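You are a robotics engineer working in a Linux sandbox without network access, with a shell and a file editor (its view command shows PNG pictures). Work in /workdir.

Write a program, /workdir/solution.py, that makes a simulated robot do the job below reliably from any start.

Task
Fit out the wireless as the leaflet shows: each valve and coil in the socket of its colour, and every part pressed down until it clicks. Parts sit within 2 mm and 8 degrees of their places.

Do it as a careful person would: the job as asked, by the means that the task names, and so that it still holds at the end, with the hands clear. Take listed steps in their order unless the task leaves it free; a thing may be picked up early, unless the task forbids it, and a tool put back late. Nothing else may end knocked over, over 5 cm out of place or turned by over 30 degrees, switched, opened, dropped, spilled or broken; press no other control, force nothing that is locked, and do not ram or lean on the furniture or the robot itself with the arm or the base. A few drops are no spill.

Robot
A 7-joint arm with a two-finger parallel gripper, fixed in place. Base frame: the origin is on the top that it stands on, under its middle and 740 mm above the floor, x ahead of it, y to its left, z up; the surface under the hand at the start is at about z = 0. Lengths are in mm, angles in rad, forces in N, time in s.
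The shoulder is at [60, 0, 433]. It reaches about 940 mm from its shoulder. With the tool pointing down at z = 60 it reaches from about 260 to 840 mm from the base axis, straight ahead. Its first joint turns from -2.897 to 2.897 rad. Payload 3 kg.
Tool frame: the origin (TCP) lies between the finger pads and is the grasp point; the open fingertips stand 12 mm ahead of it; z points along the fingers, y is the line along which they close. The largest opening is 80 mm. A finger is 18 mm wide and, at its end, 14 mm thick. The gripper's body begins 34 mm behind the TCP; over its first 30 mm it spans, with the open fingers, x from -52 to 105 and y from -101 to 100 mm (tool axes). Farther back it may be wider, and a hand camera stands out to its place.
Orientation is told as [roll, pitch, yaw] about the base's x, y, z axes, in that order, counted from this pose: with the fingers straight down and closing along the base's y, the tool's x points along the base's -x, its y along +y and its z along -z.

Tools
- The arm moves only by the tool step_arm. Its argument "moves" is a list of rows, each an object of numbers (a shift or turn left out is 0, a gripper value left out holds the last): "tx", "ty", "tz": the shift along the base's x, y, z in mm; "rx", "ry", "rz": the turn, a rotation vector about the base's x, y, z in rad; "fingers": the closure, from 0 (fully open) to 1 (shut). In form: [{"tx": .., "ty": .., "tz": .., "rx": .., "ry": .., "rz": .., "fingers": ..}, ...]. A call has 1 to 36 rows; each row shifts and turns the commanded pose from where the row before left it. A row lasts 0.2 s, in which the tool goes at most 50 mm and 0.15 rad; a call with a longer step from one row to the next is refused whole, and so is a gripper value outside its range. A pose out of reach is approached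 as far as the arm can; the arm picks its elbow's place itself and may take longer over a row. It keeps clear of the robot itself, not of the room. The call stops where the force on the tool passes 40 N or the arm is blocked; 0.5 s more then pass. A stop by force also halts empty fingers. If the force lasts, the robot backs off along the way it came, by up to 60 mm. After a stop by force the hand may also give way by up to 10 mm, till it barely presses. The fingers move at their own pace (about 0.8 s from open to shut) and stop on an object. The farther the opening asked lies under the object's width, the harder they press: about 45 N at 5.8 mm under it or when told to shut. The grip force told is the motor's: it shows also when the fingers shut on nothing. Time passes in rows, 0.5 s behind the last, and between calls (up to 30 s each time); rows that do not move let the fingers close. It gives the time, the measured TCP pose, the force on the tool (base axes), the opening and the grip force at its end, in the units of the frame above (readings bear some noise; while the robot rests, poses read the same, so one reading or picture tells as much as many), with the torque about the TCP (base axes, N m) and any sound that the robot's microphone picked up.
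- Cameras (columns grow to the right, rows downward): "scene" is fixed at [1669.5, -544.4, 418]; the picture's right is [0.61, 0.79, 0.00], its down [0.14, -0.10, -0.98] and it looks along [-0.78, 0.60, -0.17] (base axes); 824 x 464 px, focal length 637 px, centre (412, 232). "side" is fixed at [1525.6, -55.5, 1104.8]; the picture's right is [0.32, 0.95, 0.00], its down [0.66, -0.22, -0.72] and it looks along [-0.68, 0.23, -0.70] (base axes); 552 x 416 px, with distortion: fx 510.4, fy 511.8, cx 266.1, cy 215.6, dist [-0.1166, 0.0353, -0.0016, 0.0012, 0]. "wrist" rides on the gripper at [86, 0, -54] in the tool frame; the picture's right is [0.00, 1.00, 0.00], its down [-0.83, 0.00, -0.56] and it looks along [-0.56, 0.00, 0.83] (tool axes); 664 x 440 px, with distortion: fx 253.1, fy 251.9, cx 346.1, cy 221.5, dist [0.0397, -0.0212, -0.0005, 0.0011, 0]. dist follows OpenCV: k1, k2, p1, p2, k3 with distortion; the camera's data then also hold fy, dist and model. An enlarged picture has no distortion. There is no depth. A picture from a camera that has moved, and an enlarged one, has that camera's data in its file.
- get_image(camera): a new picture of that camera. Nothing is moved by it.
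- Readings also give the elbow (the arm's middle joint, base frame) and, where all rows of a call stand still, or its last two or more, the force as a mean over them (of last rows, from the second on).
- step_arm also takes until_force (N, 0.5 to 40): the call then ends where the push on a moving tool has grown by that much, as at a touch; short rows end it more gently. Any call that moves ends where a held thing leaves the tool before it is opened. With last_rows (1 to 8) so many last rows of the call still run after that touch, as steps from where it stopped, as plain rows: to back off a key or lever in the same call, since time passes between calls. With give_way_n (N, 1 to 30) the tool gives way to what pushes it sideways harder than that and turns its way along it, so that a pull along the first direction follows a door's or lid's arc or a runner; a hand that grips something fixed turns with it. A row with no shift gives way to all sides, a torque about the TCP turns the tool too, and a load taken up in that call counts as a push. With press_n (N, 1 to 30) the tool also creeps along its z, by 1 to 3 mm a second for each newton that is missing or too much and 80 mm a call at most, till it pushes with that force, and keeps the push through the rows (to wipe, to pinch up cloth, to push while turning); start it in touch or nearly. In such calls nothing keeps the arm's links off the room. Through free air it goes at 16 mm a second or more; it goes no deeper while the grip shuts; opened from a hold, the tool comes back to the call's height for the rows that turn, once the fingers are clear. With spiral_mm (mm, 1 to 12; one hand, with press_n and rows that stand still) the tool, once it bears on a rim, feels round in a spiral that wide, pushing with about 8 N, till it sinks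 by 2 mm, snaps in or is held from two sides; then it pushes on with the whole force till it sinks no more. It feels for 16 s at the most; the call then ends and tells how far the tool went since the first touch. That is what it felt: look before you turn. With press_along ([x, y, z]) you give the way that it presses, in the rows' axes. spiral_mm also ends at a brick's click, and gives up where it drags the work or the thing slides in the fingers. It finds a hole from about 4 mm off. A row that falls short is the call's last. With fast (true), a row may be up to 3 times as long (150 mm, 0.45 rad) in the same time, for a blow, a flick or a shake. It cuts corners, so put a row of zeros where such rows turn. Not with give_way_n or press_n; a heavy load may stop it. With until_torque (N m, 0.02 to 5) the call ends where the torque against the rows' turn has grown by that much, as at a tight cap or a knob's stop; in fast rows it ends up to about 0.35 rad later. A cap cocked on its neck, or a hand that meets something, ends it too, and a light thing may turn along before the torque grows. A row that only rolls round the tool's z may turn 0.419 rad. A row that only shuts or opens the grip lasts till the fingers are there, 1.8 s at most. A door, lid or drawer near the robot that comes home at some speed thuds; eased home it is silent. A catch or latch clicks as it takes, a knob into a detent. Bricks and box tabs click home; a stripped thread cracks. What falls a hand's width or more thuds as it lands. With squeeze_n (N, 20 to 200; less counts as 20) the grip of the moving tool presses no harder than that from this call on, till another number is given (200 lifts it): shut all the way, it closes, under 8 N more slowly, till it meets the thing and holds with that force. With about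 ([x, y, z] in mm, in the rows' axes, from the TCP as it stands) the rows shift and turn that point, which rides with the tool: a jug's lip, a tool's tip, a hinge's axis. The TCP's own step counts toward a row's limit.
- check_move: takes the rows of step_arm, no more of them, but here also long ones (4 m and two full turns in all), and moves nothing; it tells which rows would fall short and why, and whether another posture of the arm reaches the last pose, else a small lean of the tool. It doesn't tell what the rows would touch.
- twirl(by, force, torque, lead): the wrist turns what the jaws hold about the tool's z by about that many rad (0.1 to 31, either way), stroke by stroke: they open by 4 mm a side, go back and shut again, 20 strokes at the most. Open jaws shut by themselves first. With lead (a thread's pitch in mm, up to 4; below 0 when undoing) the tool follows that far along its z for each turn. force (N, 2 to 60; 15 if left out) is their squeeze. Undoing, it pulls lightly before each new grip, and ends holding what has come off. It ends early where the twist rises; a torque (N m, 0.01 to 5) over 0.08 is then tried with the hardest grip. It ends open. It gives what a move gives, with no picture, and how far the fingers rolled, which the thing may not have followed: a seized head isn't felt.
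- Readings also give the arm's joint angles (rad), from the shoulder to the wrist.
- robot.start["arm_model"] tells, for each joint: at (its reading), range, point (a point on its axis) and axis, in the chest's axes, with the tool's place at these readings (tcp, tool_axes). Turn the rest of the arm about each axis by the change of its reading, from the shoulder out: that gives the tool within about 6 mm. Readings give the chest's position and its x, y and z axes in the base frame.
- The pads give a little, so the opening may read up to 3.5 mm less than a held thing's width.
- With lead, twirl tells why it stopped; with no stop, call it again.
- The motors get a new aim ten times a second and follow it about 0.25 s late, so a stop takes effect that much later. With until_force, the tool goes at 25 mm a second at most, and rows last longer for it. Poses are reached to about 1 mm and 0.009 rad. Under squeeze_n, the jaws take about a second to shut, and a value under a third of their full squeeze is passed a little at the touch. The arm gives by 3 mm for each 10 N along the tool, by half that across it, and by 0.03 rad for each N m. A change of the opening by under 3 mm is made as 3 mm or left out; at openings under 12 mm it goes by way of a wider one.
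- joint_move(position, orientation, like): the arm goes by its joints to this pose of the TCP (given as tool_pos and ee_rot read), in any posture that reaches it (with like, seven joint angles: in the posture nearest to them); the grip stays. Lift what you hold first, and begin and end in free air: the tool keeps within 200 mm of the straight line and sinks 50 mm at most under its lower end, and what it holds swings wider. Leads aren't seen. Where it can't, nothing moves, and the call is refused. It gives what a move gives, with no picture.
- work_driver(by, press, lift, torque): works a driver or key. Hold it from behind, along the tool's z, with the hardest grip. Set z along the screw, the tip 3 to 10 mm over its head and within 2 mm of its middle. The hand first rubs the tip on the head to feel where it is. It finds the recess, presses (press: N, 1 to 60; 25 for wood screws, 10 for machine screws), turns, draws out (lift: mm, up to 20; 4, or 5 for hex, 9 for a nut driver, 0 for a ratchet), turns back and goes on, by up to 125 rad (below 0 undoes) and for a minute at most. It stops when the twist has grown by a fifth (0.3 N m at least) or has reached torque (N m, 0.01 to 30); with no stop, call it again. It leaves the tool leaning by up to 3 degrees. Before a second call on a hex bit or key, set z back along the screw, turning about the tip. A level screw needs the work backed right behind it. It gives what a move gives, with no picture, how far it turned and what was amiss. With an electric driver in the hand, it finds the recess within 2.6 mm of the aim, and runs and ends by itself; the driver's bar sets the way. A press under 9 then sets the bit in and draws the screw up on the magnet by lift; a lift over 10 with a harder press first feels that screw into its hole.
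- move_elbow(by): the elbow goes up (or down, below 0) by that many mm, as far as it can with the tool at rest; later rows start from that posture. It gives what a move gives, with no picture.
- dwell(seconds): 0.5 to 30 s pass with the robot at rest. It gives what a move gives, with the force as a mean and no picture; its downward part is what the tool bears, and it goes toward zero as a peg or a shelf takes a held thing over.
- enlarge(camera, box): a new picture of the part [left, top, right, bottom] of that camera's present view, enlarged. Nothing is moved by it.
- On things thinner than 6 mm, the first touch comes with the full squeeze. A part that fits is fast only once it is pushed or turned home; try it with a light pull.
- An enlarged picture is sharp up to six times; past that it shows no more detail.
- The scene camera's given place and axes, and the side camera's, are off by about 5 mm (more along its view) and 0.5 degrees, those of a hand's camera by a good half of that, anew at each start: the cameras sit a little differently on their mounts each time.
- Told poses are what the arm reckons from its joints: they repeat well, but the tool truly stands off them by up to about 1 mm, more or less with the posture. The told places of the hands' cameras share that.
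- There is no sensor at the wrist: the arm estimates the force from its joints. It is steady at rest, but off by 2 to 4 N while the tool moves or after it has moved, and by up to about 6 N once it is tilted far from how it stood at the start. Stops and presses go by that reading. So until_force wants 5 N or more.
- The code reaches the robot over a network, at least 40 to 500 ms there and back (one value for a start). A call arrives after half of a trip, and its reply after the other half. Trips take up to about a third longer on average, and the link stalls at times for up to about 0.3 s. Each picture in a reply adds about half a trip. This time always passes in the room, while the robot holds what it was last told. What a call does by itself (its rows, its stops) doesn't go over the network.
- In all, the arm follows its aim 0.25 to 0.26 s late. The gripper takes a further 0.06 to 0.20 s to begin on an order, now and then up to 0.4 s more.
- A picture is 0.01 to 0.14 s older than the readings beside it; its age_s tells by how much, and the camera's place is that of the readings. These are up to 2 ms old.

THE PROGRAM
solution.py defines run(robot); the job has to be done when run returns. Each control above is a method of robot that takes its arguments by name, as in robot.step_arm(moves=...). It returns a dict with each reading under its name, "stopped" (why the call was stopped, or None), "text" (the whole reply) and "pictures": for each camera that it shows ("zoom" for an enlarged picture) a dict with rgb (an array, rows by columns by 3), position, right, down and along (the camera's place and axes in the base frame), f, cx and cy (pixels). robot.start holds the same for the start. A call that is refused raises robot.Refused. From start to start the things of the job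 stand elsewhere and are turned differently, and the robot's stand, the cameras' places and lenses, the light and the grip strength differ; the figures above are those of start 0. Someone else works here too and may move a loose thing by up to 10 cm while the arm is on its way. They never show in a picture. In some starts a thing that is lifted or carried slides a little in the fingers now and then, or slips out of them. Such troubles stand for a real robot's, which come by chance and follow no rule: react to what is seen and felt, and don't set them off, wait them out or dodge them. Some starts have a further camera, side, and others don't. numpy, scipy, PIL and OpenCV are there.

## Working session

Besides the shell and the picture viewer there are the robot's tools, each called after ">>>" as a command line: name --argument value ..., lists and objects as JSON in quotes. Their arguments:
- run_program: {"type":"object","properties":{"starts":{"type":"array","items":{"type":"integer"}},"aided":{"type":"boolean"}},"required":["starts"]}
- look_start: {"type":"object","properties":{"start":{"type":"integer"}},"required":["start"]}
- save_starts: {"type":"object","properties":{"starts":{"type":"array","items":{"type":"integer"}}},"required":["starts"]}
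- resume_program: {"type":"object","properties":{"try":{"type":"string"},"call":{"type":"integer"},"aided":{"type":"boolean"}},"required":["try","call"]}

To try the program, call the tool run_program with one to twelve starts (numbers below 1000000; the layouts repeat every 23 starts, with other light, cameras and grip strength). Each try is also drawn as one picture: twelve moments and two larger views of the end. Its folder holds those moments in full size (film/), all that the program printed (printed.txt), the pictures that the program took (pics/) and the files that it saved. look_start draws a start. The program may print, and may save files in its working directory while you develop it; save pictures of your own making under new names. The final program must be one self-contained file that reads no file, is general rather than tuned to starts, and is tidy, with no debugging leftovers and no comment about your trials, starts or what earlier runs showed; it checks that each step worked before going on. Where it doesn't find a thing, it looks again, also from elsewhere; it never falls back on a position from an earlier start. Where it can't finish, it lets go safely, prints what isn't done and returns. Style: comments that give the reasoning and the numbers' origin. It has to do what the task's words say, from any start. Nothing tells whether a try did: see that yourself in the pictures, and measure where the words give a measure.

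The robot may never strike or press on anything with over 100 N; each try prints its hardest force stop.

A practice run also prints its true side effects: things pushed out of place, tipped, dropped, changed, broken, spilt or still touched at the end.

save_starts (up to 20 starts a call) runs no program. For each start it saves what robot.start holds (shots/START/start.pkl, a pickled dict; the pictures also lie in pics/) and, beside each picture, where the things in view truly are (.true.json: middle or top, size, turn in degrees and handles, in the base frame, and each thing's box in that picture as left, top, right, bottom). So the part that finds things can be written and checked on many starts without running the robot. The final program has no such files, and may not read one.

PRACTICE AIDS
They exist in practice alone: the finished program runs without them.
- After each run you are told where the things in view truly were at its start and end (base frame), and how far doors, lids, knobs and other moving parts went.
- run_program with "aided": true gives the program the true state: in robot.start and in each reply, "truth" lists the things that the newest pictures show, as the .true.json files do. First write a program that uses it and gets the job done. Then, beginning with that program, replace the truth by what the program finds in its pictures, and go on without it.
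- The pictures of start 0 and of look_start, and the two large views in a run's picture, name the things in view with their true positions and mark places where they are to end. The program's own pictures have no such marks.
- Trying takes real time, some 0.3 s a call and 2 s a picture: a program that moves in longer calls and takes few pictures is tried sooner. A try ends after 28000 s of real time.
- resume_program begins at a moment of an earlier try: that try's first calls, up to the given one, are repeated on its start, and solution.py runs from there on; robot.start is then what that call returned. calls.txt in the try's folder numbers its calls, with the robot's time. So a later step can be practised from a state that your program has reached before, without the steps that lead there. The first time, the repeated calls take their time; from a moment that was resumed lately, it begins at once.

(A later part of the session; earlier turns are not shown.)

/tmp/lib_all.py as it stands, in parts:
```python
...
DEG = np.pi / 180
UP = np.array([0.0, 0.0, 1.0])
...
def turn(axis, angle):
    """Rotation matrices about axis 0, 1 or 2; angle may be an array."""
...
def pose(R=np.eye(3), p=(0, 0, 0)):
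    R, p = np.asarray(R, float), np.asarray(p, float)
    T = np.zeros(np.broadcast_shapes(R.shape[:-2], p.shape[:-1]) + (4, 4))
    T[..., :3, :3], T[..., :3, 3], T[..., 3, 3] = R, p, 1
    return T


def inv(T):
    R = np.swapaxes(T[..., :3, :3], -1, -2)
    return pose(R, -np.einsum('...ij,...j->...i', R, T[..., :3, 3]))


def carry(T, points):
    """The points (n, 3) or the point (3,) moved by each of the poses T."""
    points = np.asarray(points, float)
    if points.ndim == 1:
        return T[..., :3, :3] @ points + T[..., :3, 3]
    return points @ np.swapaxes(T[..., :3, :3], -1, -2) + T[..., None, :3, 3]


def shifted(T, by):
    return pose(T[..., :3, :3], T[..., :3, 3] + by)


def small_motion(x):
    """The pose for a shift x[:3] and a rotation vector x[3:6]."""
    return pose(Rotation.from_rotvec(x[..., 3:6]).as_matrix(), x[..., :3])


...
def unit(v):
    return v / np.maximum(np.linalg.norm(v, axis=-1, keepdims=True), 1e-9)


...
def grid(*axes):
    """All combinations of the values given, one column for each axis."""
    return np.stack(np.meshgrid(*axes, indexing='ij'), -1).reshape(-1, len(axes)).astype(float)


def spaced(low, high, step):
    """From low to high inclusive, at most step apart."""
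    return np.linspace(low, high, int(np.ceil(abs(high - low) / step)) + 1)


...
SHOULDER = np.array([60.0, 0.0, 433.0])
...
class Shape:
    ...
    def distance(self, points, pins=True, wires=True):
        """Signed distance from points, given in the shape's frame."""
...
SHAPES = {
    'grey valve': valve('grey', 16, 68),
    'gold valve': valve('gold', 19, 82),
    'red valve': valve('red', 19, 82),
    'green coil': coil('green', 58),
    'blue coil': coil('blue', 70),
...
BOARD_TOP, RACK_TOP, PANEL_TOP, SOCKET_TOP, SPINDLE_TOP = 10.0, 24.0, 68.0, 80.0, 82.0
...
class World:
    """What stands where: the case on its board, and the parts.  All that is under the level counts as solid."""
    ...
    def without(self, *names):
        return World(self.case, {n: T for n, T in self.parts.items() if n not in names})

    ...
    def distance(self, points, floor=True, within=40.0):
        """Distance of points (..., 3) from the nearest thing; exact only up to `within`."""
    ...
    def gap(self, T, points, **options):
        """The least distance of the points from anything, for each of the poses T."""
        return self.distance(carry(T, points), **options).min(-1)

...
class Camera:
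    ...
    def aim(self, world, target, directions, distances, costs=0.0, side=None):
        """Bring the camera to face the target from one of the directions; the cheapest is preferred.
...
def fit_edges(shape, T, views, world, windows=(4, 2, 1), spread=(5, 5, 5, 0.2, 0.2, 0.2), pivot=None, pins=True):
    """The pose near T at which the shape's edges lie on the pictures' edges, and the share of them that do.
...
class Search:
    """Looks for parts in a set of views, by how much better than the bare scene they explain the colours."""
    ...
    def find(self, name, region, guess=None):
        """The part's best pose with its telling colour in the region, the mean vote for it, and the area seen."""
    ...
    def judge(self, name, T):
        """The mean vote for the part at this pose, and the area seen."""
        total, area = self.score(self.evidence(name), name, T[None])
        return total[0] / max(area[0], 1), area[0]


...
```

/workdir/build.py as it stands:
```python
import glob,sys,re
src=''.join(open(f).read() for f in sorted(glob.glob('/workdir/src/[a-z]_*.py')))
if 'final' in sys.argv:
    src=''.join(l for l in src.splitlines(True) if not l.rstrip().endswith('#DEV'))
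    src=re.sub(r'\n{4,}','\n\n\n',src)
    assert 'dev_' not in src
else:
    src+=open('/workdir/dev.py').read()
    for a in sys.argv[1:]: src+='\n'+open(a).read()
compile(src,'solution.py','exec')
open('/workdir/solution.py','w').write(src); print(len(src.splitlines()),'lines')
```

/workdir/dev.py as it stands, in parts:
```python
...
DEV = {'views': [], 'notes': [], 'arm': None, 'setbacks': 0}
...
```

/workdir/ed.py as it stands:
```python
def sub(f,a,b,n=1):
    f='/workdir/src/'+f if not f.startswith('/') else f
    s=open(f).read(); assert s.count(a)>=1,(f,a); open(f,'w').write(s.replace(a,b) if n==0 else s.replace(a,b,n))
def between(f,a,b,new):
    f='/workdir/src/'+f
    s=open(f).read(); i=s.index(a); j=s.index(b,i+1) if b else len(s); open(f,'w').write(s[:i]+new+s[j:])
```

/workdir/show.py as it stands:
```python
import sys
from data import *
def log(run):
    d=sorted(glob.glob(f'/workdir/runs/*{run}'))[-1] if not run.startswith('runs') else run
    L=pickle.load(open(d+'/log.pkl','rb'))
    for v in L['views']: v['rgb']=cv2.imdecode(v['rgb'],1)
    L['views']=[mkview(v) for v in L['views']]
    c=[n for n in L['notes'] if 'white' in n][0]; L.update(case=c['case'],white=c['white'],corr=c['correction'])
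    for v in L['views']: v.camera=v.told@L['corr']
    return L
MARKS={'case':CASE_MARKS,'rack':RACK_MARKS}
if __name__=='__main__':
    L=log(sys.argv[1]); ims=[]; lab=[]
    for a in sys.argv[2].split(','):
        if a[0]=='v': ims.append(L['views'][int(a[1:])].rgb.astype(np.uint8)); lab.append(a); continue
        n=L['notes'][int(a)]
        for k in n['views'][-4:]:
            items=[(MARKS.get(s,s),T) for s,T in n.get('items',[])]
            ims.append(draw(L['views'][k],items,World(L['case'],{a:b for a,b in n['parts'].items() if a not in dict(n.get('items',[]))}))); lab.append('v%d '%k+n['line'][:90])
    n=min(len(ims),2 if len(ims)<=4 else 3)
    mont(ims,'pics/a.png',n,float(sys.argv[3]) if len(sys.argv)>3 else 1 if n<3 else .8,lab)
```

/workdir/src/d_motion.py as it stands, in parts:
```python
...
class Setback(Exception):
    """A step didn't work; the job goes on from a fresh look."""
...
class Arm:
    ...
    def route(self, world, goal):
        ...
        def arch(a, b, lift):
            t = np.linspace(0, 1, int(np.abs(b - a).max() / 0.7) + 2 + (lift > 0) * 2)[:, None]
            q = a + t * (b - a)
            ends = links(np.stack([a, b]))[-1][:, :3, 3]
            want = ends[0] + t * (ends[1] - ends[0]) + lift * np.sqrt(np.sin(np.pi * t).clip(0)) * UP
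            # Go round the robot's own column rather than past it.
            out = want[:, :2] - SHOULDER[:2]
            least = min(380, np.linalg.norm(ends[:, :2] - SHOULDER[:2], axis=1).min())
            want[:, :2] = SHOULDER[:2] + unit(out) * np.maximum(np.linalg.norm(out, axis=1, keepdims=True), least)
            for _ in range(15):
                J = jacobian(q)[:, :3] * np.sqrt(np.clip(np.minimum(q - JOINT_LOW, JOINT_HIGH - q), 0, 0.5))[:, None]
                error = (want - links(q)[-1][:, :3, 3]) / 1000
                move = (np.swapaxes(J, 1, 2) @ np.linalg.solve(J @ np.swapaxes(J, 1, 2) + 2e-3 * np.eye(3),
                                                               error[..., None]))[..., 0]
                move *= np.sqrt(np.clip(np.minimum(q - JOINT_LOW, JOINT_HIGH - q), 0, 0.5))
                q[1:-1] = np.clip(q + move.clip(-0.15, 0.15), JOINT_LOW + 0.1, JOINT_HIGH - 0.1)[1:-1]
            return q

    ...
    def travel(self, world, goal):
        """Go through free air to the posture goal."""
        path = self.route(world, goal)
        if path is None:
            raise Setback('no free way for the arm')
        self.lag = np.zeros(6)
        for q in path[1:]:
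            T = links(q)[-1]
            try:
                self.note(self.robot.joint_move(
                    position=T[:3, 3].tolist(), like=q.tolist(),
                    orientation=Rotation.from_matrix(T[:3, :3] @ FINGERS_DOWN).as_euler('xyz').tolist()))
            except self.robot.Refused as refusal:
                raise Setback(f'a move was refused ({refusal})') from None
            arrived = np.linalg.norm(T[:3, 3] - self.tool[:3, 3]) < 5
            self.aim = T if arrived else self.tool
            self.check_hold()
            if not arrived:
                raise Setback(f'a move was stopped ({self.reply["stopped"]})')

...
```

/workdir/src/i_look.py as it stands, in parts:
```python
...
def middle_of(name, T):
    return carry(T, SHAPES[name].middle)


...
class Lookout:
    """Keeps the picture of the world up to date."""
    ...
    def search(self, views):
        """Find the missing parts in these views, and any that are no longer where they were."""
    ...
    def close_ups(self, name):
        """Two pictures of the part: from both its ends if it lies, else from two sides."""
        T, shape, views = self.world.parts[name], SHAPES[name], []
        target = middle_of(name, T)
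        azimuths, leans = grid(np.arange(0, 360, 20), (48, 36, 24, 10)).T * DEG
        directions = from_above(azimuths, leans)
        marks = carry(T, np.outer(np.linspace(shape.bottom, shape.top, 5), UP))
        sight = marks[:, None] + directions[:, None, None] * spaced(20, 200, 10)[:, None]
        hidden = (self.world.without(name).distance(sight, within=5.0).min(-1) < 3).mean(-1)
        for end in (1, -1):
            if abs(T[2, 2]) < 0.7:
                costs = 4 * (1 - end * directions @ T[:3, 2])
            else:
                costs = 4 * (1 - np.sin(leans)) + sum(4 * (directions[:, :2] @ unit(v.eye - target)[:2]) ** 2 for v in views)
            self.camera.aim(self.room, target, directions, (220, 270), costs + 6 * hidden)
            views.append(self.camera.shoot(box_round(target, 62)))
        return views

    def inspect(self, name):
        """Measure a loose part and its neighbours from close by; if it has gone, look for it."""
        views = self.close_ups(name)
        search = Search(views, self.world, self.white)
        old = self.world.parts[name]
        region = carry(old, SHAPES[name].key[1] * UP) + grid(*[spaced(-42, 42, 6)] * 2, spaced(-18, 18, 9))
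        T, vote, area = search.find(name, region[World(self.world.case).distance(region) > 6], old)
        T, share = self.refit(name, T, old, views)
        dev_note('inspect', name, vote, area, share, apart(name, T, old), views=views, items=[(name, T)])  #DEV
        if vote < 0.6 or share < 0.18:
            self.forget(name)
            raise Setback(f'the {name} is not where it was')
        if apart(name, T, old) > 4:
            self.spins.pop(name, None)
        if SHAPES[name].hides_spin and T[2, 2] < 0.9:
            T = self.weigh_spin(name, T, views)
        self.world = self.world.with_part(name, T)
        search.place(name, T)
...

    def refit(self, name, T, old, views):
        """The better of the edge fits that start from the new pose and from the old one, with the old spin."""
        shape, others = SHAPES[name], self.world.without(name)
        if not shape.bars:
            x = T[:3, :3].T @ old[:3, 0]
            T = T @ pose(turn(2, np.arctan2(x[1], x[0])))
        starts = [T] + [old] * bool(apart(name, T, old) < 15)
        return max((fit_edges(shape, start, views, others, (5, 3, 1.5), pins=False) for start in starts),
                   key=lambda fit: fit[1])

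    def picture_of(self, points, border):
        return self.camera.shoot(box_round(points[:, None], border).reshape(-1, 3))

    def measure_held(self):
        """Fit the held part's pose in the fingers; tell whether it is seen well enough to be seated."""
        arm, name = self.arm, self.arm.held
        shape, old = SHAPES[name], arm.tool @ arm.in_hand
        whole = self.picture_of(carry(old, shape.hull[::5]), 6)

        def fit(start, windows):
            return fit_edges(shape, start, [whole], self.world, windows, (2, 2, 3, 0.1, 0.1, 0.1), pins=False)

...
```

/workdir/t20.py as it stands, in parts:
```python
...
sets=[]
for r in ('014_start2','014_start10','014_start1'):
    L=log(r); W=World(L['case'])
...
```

```bash
cd /workdir; cat > /tmp/e.py <<'E'
from ed import *
f='i_look.py'
sub(f,"""            self.camera.aim(self.room, target, directions, (220, 270), costs + 6 * hidden)
""","""            # Two pictures from nearly one place would leave the distance open.
            costs += sum(30 * (directions @ unit(view.eye - target) > np.cos(25 * DEG)) for view in views)
            self.camera.aim(self.room, target, directions, (220, 270, 330), costs + 6 * hidden)
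""")
sub(f,"""        T, vote, area = search.find(name, region[World(self.world.case).distance(region) > 6], old)
        T, share = self.refit(name, T, old, views)
""","""        T, share = self.refit(name, search.find(name, region[World(self.world.case).distance(region) > 6], old)[0], old, views)
        vote, area = search.judge(name, T)
""")
sub(f,"        if vote < 0.6 or share < 0.18:","        if vote < 0.5 or share < 0.22:")
between(f,"    def refit(self","    def picture_of",'''    def refit(self, name, T, old, views):
        """The best of the edge fits that start from the new pose and from the old one, with the old spin."""
        shape, others = SHAPES[name], self.world.without(name)

        def best(starts):
            return max((fit_edges(shape, start, views, others, (5, 3, 1.5), pins=False) for start in starts),
                       key=lambda fit: fit[1])

        found = best([T, old])
        if found[1] < 0.42:
            # A good fit has about half of its points on edges.  Try round about, and standing upright as well.
            middle = pose(p=shape.middle)
            nudges = small_motion(np.random.default_rng(0).normal(0, 1, (8, 6)) * (4, 4, 4, 0.15, 0.15, 0.15))
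            upright = pose(p=middle_of(name, T) - shape.middle + 20 * UP)
            for _ in range(4):
                upright = shifted(upright, -others.gap(upright, shape.hull) * UP)
            found = max(found, best(list(T @ middle @ nudges @ inv(middle)) + [upright]), key=lambda fit: fit[1])
        x = found[0][:3, :3].T @ old[:3, 0]
        return found[0] @ pose(turn(2, 0 if shape.bars else np.arctan2(x[1], x[0]))), found[1]

''')
f='d_motion.py'
sub(f,"""            least = min(380, np.linalg.norm(ends[:, :2] - SHOULDER[:2], axis=1).min())
""","""            radii = np.linalg.norm(ends[:, :2] - SHOULDER[:2], axis=1)
            least = np.minimum(380, radii[0] + t * (radii[1] - radii[0]) + 0.25 * np.linalg.norm(ends[1] - ends[0]) * np.sin(np.pi * t))
""")
sub(f,"""                raise Setback(f'a move was refused""","""                dev_note('refused', self.q, q, self.tool[:3, 3], T[:3, 3], T[:3, 2], path=path)  #DEV
                raise Setback(f'a move was refused""")
E
python /tmp/e.py; python build.py; cat > t21.py <<'E'
from show import *
def dev_note(*a,**k): pass
import data; data.dev_note=dev_note
for r,ids in (('014_start1',(13,22,30)),('014_start2',(206,211))):
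    L=log(r)
    for i in ids:
        n=L['notes'][i]; lk=Lookout.__new__(Lookout); lk.world=World(L['case'],n['parts']); V=[L['views'][k] for k in n['views']]
        old=n['parts']['knob']; s=Search(V,lk.world,L['white'])
        region = carry(old, 20 * UP) + grid(*[spaced(-42, 42, 6)] * 2, spaced(-18, 18, 9))
        T0=s.find('knob',region[World(L['case']).distance(region) > 6],old)[0]
        T,sh=lk.refit('knob',T0,old,V); print(r,i,T0[:3,3].round(1),T[:3,3].round(1),T[:3,2].round(2),round(sh,2),np.round(s.judge('knob',T),2))
E
python t21.py
```

```text
2314 lines
014_start1 13 [237.  -51.5   3.5] [236.5 -56.6   9.7] [-0. -0.  1.] 0.64 [ 0.85 33.79]
014_start1 22 [240.  -53.1   2.9] [236.5 -56.5   9.7] [-0. -0.  1.] 0.65 [ 0.27 26.82]
014_start1 30 [235.9 -51.8   3.7] [236.6 -56.2   9.3] [-0. -0.  1.] 0.65 [ 0.83 33.65]
014_start2 206 [ 297.7 -120.8   24. ] [ 302.2 -118.2   19.3] [-0.45 -0.52  0.72] 0.16 [ 1.18 40.96]
014_start2 211 [ 304.  -117.3   13.7] [ 301.8 -119.8    9.9] [ 0.   -0.01  1.  ] 0.67 [ 1.21 38.43]
```

```bash
cd /workdir; cat > /tmp/e.py <<'E'
from ed import *
f='i_look.py'
between(f,"            upright = pose(p=middle_of","        x = found[0]","""            x, y, z = middle_of(name, T) - shape.middle
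            levels = sorted((0, BOARD_TOP, RACK_TOP, PANEL_TOP), key=lambda level: abs(level - z))[:2]
            starts = list(T @ middle @ nudges @ inv(middle)) + [pose(p=(x, y, level)) for level in levels]
            found = max(found, best(starts), key=lambda fit: fit[1])
""")
sub(f,"        if vote < 0.5 or share < 0.22:","        if share < (0.22 if vote > 0.5 else 0.45):")
E
python /tmp/e.py; python build.py; python t21.py
```

```text
2314 lines
014_start1 13 [237.  -51.5   3.5] [236.5 -56.6   9.7] [-0. -0.  1.] 0.64 [ 0.85 33.79]
014_start1 22 [240.  -53.1   2.9] [236.5 -56.5   9.7] [-0. -0.  1.] 0.65 [ 0.27 26.82]
014_start1 30 [235.9 -51.8   3.7] [236.6 -56.2   9.3] [-0. -0.  1.] 0.65 [ 0.83 33.65]
014_start2 206 [ 297.7 -120.8   24. ] [ 301.7 -120.    10.4] [-0.   -0.01  1.  ] 0.66 [ 1.3  35.68]
014_start2 211 [ 304.  -117.3   13.7] [ 301.8 -119.8    9.9] [ 0.   -0.01  1.  ] 0.67 [ 1.21 38.43]
```

>>> run_program --starts '[0,3,4,5,6,7,8,9,11]' --aided true

```text
start 0: the program ran to its end; ended at 1008 s after 715 calls; force stops 0; side effects: none; picture: runs/015_start0/film.png
truly, at the start (base frame, mm): grey radio valve middle [391.0, 155.0, 26.0], turned 103.0 degrees; gold radio valve middle [776.0, 208.0, 29.0], turned 114.0 degrees; red radio valve middle [692.0, 210.0, 29.0], turned -178.0 degrees; green tuning coil middle [587.0, 58.0, 19.0], turned 79.0 degrees; blue tuning coil middle [313.0, 158.0, 29.0], turned 79.0 degrees; frame aerial middle [725.0, 290.0, 86.0], turned 0.0 degrees; screening can middle [263.0, 282.0, 36.0], turned 33.0 degrees; tuning knob middle [264.0, 362.0, 24.0], turned -116.0 degrees; beige work board middle [480.0, 310.0, 12.0], turned 0.0 degrees
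truly, at the end (base frame, mm): grey radio valve middle [382.0, 413.0, 109.0], turned 90.0 degrees; gold radio valve middle [452.0, 413.0, 117.0], turned 0.0 degrees; red radio valve middle [518.0, 413.0, 116.0], turned -90.0 degrees; green tuning coil middle [382.0, 335.0, 104.0], turned -180.0 degrees; blue tuning coil middle [452.0, 335.0, 110.0], turned 0.0 degrees; frame aerial middle [585.0, 413.0, 142.0], turned 0.0 degrees; screening can middle [382.0, 413.0, 115.0], turned 26.0 degrees; tuning knob middle [550.0, 335.0, 82.0], turned 25.0 degrees; wireless case middle [480.0, 375.0, 46.0], turned 0.0 degrees; beige work board middle [480.0, 310.0, 12.0], turned 0.0 degrees
Setback: the can left the fingers
Setback: the aerial left the fingers
Setback: the aerial left the fingers
All parts are seated and have clicked.
seated 8 setbacks 3 sim 1007 real 1262 cpu 146 views 147

start 3: the program ran to its end; ended at 795 s after 542 calls; force stops 0; side effects: none; picture: runs/015_start3/film.png
truly, at the start (base frame, mm): grey radio valve middle [533.0, 112.0, 17.0], turned -39.0 degrees; gold radio valve middle [508.0, 258.0, 29.0], turned 79.0 degrees; red radio valve middle [696.0, 231.0, 29.0], turned 20.0 degrees; green tuning coil middle [259.0, 171.0, 29.0], turned 164.0 degrees; blue tuning coil middle [386.0, 119.0, 21.0], turned -90.0 degrees; frame aerial middle [790.0, 253.0, 18.0], turned 98.0 degrees; screening can middle [216.0, 271.0, 36.0], turned 102.0 degrees; tuning knob middle [310.0, 255.0, 24.0], turned 93.0 degrees; wireless case middle [480.0, 375.0, 46.0], turned 0.0 degrees; beige work board middle [480.0, 310.0, 12.0], turned 0.0 degrees
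truly, at the end (base frame, mm): grey radio valve middle [383.0, 413.0, 109.0], turned 90.0 degrees; gold radio valve middle [453.0, 413.0, 116.0], turned 0.0 degrees; red radio valve middle [519.0, 413.0, 116.0], turned -90.0 degrees; green tuning coil middle [383.0, 335.0, 104.0], turned 180.0 degrees; blue tuning coil middle [453.0, 335.0, 110.0], turned 0.0 degrees; frame aerial middle [586.0, 413.0, 142.0], turned 180.0 degrees; screening can middle [383.0, 413.0, 115.0], turned -33.0 degrees; tuning knob middle [551.0, 335.0, 82.0], turned 99.0 degrees; wireless case middle [481.0, 375.0, 46.0], turned 0.0 degrees; beige work board middle [480.0, 310.0, 12.0], turned 0.0 degrees
All parts are seated and have clicked.
seated 8 setbacks 0 sim 794 real 1049 cpu 113 views 106

start 4: the program ran to its end; ended at 755 s after 572 calls; force stops 0; side effects: none; picture: runs/015_start4/film.png
truly, at the start (base frame, mm): grey radio valve middle [547.0, 100.0, 16.0], turned -137.0 degrees; gold radio valve middle [269.0, 184.0, 29.0], turned -3.0 degrees; red radio valve middle [728.0, 201.0, 29.0], turned -18.0 degrees; green tuning coil middle [490.0, 260.0, 29.0], turned 82.0 degrees; blue tuning coil middle [498.0, 126.0, 24.0], turned -155.0 degrees; frame aerial middle [725.0, 290.0, 86.0], turned 0.0 degrees; screening can middle [251.0, 257.0, 36.0], turned 111.0 degrees; tuning knob middle [245.0, 405.0, 24.0], turned 0.0 degrees; wireless case middle [480.0, 375.0, 46.0], turned 0.0 degrees
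truly, at the end (base frame, mm): grey radio valve middle [382.0, 413.0, 109.0], turned -90.0 degrees; gold radio valve middle [452.0, 413.0, 116.0], turned 0.0 degrees; red radio valve middle [518.0, 413.0, 116.0], turned 180.0 degrees; green tuning coil middle [382.0, 335.0, 104.0], turned 0.0 degrees; blue tuning coil middle [452.0, 335.0, 110.0], turned -179.0 degrees; frame aerial middle [585.0, 413.0, 142.0], turned 0.0 degrees; screening can middle [382.0, 413.0, 115.0], turned -164.0 degrees; tuning knob middle [550.0, 335.0, 82.0], turned 106.0 degrees; wireless case middle [480.0, 375.0, 46.0], turned 0.0 degrees; beige work board middle [480.0, 310.0, 12.0], turned 0.0 degrees
Setback: the green coil is not where it was
Setback: the fingers missed the green coil
All parts are seated and have clicked.
seated 8 setbacks 2 sim 755 real 998 cpu 125 views 110

start 5: the program ran to its end; ended at 223 s after 166 calls; force stops 0; side effects: none; picture: runs/015_start5/film.png
truly, at the start (base frame, mm): grey radio valve middle [284.0, 261.0, 26.0], turned 91.0 degrees; gold radio valve middle [637.0, 106.0, 19.0], turned -174.0 degrees; red radio valve middle [640.0, 205.0, 60.0], turned 0.0 degrees; green tuning coil middle [569.0, 117.0, 21.0], turned -64.0 degrees; blue tuning coil middle [347.0, 78.0, 19.0], turned -100.0 degrees; frame aerial middle [755.0, 290.0, 27.0], turned 160.0 degrees; screening can middle [263.0, 395.0, 36.0], turned 152.0 degrees; tuning knob middle [173.0, 269.0, 24.0], turned -107.0 degrees
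truly, at the end (base frame, mm): grey radio valve middle [382.0, 413.0, 109.0], turned 180.0 degrees; gold radio valve middle [637.0, 106.0, 19.0], turned -174.0 degrees; red radio valve middle [640.0, 205.0, 60.0], turned 0.0 degrees; green tuning coil middle [569.0, 117.0, 21.0], turned -64.0 degrees; blue tuning coil middle [347.0, 78.0, 19.0], turned -100.0 degrees; frame aerial middle [755.0, 290.0, 26.0], turned 160.0 degrees; screening can middle [382.0, 413.0, 115.0], turned -142.0 degrees; tuning knob middle [173.0, 269.0, 24.0], turned -107.0 degrees; beige work board middle [480.0, 310.0, 12.0], turned 0.0 degrees; wireless case middle [480.0, 375.0, 46.0], turned 0.0 degrees
  r = _umath_linalg.det(a, signature=signature)
Not fitted: gold valve, red valve, aerial, green coil, blue coil, knob
    raise LinAlgError("SVD did not converge")
numpy.linalg.LinAlgError: SVD did not converge

seated 2 setbacks 0 sim 223 real 396 cpu 54 views 29

start 6: the program ran to its end; ended at 898 s after 719 calls; force stops 0; side effects: none; picture: runs/015_start6/film.png
truly, at the start (base frame, mm): grey radio valve middle [346.0, 265.0, 26.0], turned -84.0 degrees; gold radio valve middle [455.0, 437.0, 19.0], turned 58.0 degrees; red radio valve middle [326.0, 711.0, 29.0], turned 155.0 degrees; green tuning coil middle [432.0, 560.0, 20.0], turned -56.0 degrees; blue tuning coil middle [437.0, 487.0, 19.0], turned -83.0 degrees; frame aerial middle [260.0, 725.0, 86.0], turned 90.0 degrees; screening can middle [265.0, 293.0, 36.0], turned 127.0 degrees; tuning knob middle [145.0, 281.0, 24.0], turned 112.0 degrees; wireless case middle [175.0, 480.0, 46.0], turned 90.0 degrees; beige work board middle [240.0, 480.0, 12.0], turned 90.0 degrees
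truly, at the end (base frame, mm): grey radio valve middle [137.0, 382.0, 109.0], turned 180.0 degrees; gold radio valve middle [138.0, 452.0, 116.0], turned 180.0 degrees; red radio valve middle [138.0, 519.0, 116.0], turned 90.0 degrees; green tuning coil middle [215.0, 382.0, 104.0], turned 90.0 degrees; blue tuning coil middle [215.0, 452.0, 110.0], turned 90.0 degrees; frame aerial middle [137.0, 585.0, 142.0], turned 91.0 degrees; screening can middle [137.0, 382.0, 115.0], turned -25.0 degrees; tuning knob middle [113.0, 240.0, 24.0], turned 109.0 degrees; wireless case middle [175.0, 480.0, 46.0], turned 90.0 degrees; beige work board middle [240.0, 480.0, 12.0], turned 90.0 degrees
Setback: no free way for the arm
Setback: the knob is not where it was
Setback: no way to take the knob
Setback: no way to take the knob
Setback: no way to take the knob
Setback: no way to take the knob
Setback: no way to take the knob
Setback: no way to take the knob
Setback: no way to take the knob
Not fitted: knob
"solution.py", line 2240, in work
    dev_setback()  #DEV
    ~~~~~~~~~~~^^
  File "solution.py", line 2289, in dev_setback
    raise RuntimeError('too many setbacks')
RuntimeError: too many setbacks

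seated 7 setbacks 9 sim 898 real 1182 cpu 169 views 138

start 7: the program ran to its end; ended at 859 s after 675 calls; force stops 0; side effects: none; picture: runs/015_start7/film.png
truly, at the start (base frame, mm): grey radio valve middle [548.0, -65.0, 16.0], turned 105.0 degrees; gold radio valve middle [421.0, -60.0, 29.0], turned -153.0 degrees; red radio valve middle [601.0, 280.0, 29.0], turned 127.0 degrees; green tuning coil middle [587.0, 107.0, 29.0], turned 137.0 degrees; blue tuning coil middle [695.0, 87.0, 19.0], turned 115.0 degrees; frame aerial middle [709.0, 392.0, 18.0], turned 175.0 degrees; screening can middle [338.0, 54.0, 36.0], turned 111.0 degrees; tuning knob middle [269.0, 122.0, 24.0], turned 171.0 degrees; wireless case middle [428.0, 251.0, 46.0], turned 45.0 degrees; beige work board middle [474.0, 205.0, 12.0], turned 45.0 degrees
truly, at the end (base frame, mm): grey radio valve middle [332.0, 209.0, 109.0], turned -135.0 degrees; gold radio valve middle [381.0, 259.0, 116.0], turned 45.0 degrees; red radio valve middle [428.0, 305.0, 117.0], turned 45.0 degrees; green tuning coil middle [387.0, 154.0, 104.0], turned -136.0 degrees; blue tuning coil middle [436.0, 203.0, 110.0], turned -136.0 degrees; frame aerial middle [475.0, 352.0, 142.0], turned -135.0 degrees; screening can middle [332.0, 209.0, 115.0], turned 167.0 degrees; tuning knob middle [506.0, 272.0, 82.0], turned -86.0 degrees; wireless case middle [428.0, 251.0, 46.0], turned 45.0 degrees; beige work board middle [474.0, 205.0, 12.0], turned 45.0 degrees
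Setback: the aerial is not where it was
Setback: the blue coil does not go in
All parts are seated and have clicked.
seated 8 setbacks 2 sim 858 real 1186 cpu 119 views 116

start 8: the program ran to its end; ended at 748 s after 402 calls; force stops 0; side effects: wl grey valve on the floor; picture: runs/015_start8/film.png
truly, at the start (base frame, mm): grey radio valve middle [341.0, -70.0, 26.0], turned 129.0 degrees; gold radio valve middle [402.0, 53.0, 29.0], turned 138.0 degrees; red radio valve middle [603.0, 273.0, 52.0], turned -34.0 degrees; green tuning coil middle [574.0, 33.0, 21.0], turned -100.0 degrees; blue tuning coil middle [568.0, 225.0, 29.0], turned 127.0 degrees; frame aerial middle [640.0, 347.0, 28.0], turned -177.0 degrees; screening can middle [276.0, -25.0, 36.0], turned 46.0 degrees; tuning knob middle [260.0, 139.0, 24.0], turned -101.0 degrees; wireless case middle [428.0, 251.0, 46.0], turned 45.0 degrees; beige work board middle [474.0, 205.0, 12.0], turned 45.0 degrees; wireless leaflet middle [548.0, 654.0, 133.0], turned 45.0 degrees
truly, at the end (base frame, mm): grey radio valve middle [397.0, -1764.0, -724.0], turned 58.0 degrees; gold radio valve middle [376.0, 23.0, 29.0], turned 141.0 degrees; red radio valve middle [435.0, 17.0, 60.0], turned -125.0 degrees; green tuning coil middle [574.0, 33.0, 21.0], turned -100.0 degrees; blue tuning coil middle [598.0, 249.0, 29.0], turned 127.0 degrees; frame aerial middle [640.0, 347.0, 28.0], turned -177.0 degrees; screening can middle [273.0, -28.0, 35.0], turned 46.0 degrees; tuning knob middle [552.0, -155.0, 14.0], turned -158.0 degrees
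Setback: the grey valve left the fingers
Setback: no free way for the arm
Setback: the grey valve is not where it was
Not found: grey valve
Not fitted: grey valve, can, gold valve, red valve, aerial, green coil, blue coil, knob
seated 0 setbacks 3 sim 748 real 891 cpu 194 views 107

start 9: the program ran to its end; ended at 606 s after 498 calls; force stops 0; side effects: none; picture: runs/015_start9/film.png
truly, at the start (base frame, mm): grey radio valve middle [655.0, -123.0, 16.0], turned -44.0 degrees; gold radio valve middle [640.0, 91.0, 29.0], turned 126.0 degrees; red radio valve middle [731.0, 294.0, 29.0], turned 109.0 degrees; green tuning coil middle [793.0, 186.0, 19.0], turned 148.0 degrees; blue tuning coil middle [766.0, 138.0, 19.0], turned 17.0 degrees; frame aerial middle [727.0, 381.0, 19.0], turned -107.0 degrees; screening can middle [370.0, 0.0, 36.0], turned 133.0 degrees; tuning knob middle [276.0, 71.0, 24.0], turned 45.0 degrees; wireless case middle [463.0, 216.0, 46.0], turned 45.0 degrees; beige work board middle [509.0, 170.0, 12.0], turned 45.0 degrees
truly, at the end (base frame, mm): grey radio valve middle [367.0, 173.0, 109.0], turned 135.0 degrees; gold radio valve middle [417.0, 223.0, 116.0], turned -45.0 degrees; red radio valve middle [464.0, 269.0, 116.0], turned 135.0 degrees; green tuning coil middle [422.0, 118.0, 104.0], turned -135.0 degrees; blue tuning coil middle [472.0, 168.0, 110.0], turned -136.0 degrees; frame aerial middle [511.0, 317.0, 142.0], turned -136.0 degrees; screening can middle [367.0, 173.0, 115.0], turned 111.0 degrees; tuning knob middle [541.0, 237.0, 82.0], turned 100.0 degrees; wireless case middle [463.0, 216.0, 46.0], turned 45.0 degrees; beige work board middle [509.0, 170.0, 12.0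], turned 45.0 degrees
All parts are seated and have clicked.
seated 8 setbacks 0 sim 606 real 879 cpu 101 views 98

start 11: the program ran to its end; ended at 1220 s after 768 calls; force stops 0; side effects: none; picture: runs/015_start11/film.png
truly, at the start (base frame, mm): grey radio valve middle [386.0, 435.0, 17.0], turned -56.0 degrees; gold radio valve middle [383.0, 568.0, 22.0], turned 30.0 degrees; red radio valve middle [295.0, 640.0, 60.0], turned 90.0 degrees; green tuning coil middle [247.0, 478.0, 29.0], turned -146.0 degrees; blue tuning coil middle [274.0, 745.0, 29.0], turned 163.0 degrees; frame aerial middle [210.0, 725.0, 86.0], turned 90.0 degrees; screening can middle [211.0, 271.0, 36.0], turned -139.0 degrees; tuning knob middle [111.0, 278.0, 24.0], turned 23.0 degrees; wireless case middle [125.0, 480.0, 46.0], turned 90.0 degrees; beige work board middle [190.0, 480.0, 12.0], turned 90.0 degrees; wireless leaflet middle [-75.0, 850.0, 133.0], turned 90.0 degrees
truly, at the end (base frame, mm): grey radio valve middle [87.0, 382.0, 109.0], turned -180.0 degrees; gold radio valve middle [87.0, 453.0, 117.0], turned 1.0 degrees; red radio valve middle [87.0, 519.0, 116.0], turned 180.0 degrees; green tuning coil middle [165.0, 382.0, 104.0], turned -89.0 degrees; blue tuning coil middle [165.0, 452.0, 110.0], turned 90.0 degrees; frame aerial middle [87.0, 585.0, 142.0], turned 91.0 degrees; screening can middle [87.0, 382.0, 115.0], turned 11.0 degrees; tuning knob middle [245.0, 588.0, 27.0], turned 41.0 degrees; wireless leaflet middle [-75.0, 850.0, 133.0], turned 90.0 degrees; beige work board middle [190.0, 480.0, 12.0], turned 90.0 degrees; wireless case middle [125.0, 480.0, 46.0], turned 90.0 degrees
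Setback: the green coil left the fingers
Setback: no free way for the arm
Setback: the knob left the fingers
Not found: knob
Not fitted: knob
seated 7 setbacks 3 sim 1220 real 1438 cpu 176 views 154
```

```bash
cd /workdir; ls; wc -l src/*; cat build.py dev.py
```

```text
build.py
cal0.npy
collect.py
colours.pkl
data.py
dev.py
e1.py
e2.py
e3.py
ed.py
explib.py
gt.pkl
list.py
meas1.py
meas2.py
meas3.py
mont.py
nt.sh
pics
runs
shots
show.py
solution.py
src
start0
t1.py
t10.py
t11.py
t12.py
t13.py
t14.py
t15.py
t16.py
t17.py
t18.py
t19.py
t2.py
t20.py
t21.py
t3.py
t4.py
t5.py
t6.py
t7.py
t8.py
t9.py
tune.py
v1.py
    90 src/a_head.py
    96 src/b_arm.py
   314 src/c_shapes.py
   208 src/d_motion.py
   200 src/e_camera.py
   154 src/f_fit.py
   220 src/g_find.py
   299 src/h_plan.py
   281 src/i_look.py
   392 src/j_job.py
  2254 total
import glob,sys,re
src=''.join(open(f).read() for f in sorted(glob.glob('/workdir/src/[a-z]_*.py')))
if 'final' in sys.argv:
    src=''.join(l for l in src.splitlines(True) if not l.rstrip().endswith('#DEV'))
    src=re.sub(r'\n{4,}','\n\n\n',src)
    assert 'dev_' not in src
else:
    src+=open('/workdir/dev.py').read()
    for a in sys.argv[1:]: src+='\n'+open(a).read()
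compile(src,'solution.py','exec')
open('/workdir/solution.py','w').write(src); print(len(src.splitlines()),'lines')


import pickle, time, traceback
DEV = {'views': [], 'notes': [], 'arm': None, 'setbacks': 0}
np.set_printoptions(suppress=True, precision=2, linewidth=200)


def dev_view(view, arm, reply):
    view.index = len(DEV['views'])
    d = dict(view.__dict__); d['rgb'] = cv2.imencode('.png', view.rgb.astype(np.uint8))[1]
    d['truth'] = reply.get('truth'); d['q'] = arm.q
    DEV['views'].append(d); DEV['arm'] = arm


def dev_grip(in_hand):
    G = inv(in_hand); z = G[:3, 2]
    return 'h%.0f a%.0f t%.0f' % (G[2, 3], np.arctan2(-G[2, 0], -z[2]) / DEG, np.arctan2(G[1, 1], G[0, 1]) / DEG)


def dev_note(*what, views=(), **more):
    def f(x):
        return '%.2f' % x if isinstance(x, (float, np.floating)) else str(x)
    text = ' '.join(map(f, what))
    t = DEV['arm'].reply['time_s'] if DEV['arm'] else 0
    line = '%d t%.0f %s %s' % (len(DEV['notes']), t, text, ['v%d' % v.index for v in views][-2:] if views else '')
    job = DEV.get('job')
    DEV['notes'].append(dict(more, line=line, views=[v.index for v in views], parts=dict(job.world.parts) if job and job.world else {},
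                             seated=set(job.seated) if job else set(), q=job.arm.q if job else None, in_hand=job.arm.in_hand if job else None))


def dev_setback():
    DEV['setbacks'] += 1
    dev_note('!! SETBACK', traceback.format_exc().strip().splitlines()[-1])
    if DEV['setbacks'] > DEV_MAX_SETBACKS:
        raise RuntimeError('too many setbacks')


DEV_MAX_SETBACKS = 8
_run = run
_init = Job.__init__


def _dev_init(self, robot):
    _init(self, robot); DEV['job'] = self


Job.__init__ = _dev_init


def run(robot):
    t0 = time.time()
    try:
        _run(robot)
    except Exception:
        dev_note('!! CRASH', traceback.format_exc()[-900:])
        print(traceback.format_exc()[-200:])
    job = DEV['job']
    print('seated', len(job.seated), 'setbacks', DEV['setbacks'], 'sim %.0f real %.0f cpu %.0f' % (job.arm.reply['time_s'], time.time() - t0, time.process_time()), 'views', len(DEV['views']))
    open('notes.txt', 'w').write('\n'.join(n['line'] for n in DEV['notes']) + '\n')
    pickle.dump({'views': DEV['views'], 'notes': DEV['notes']}, open('log.pkl', 'wb'))
```

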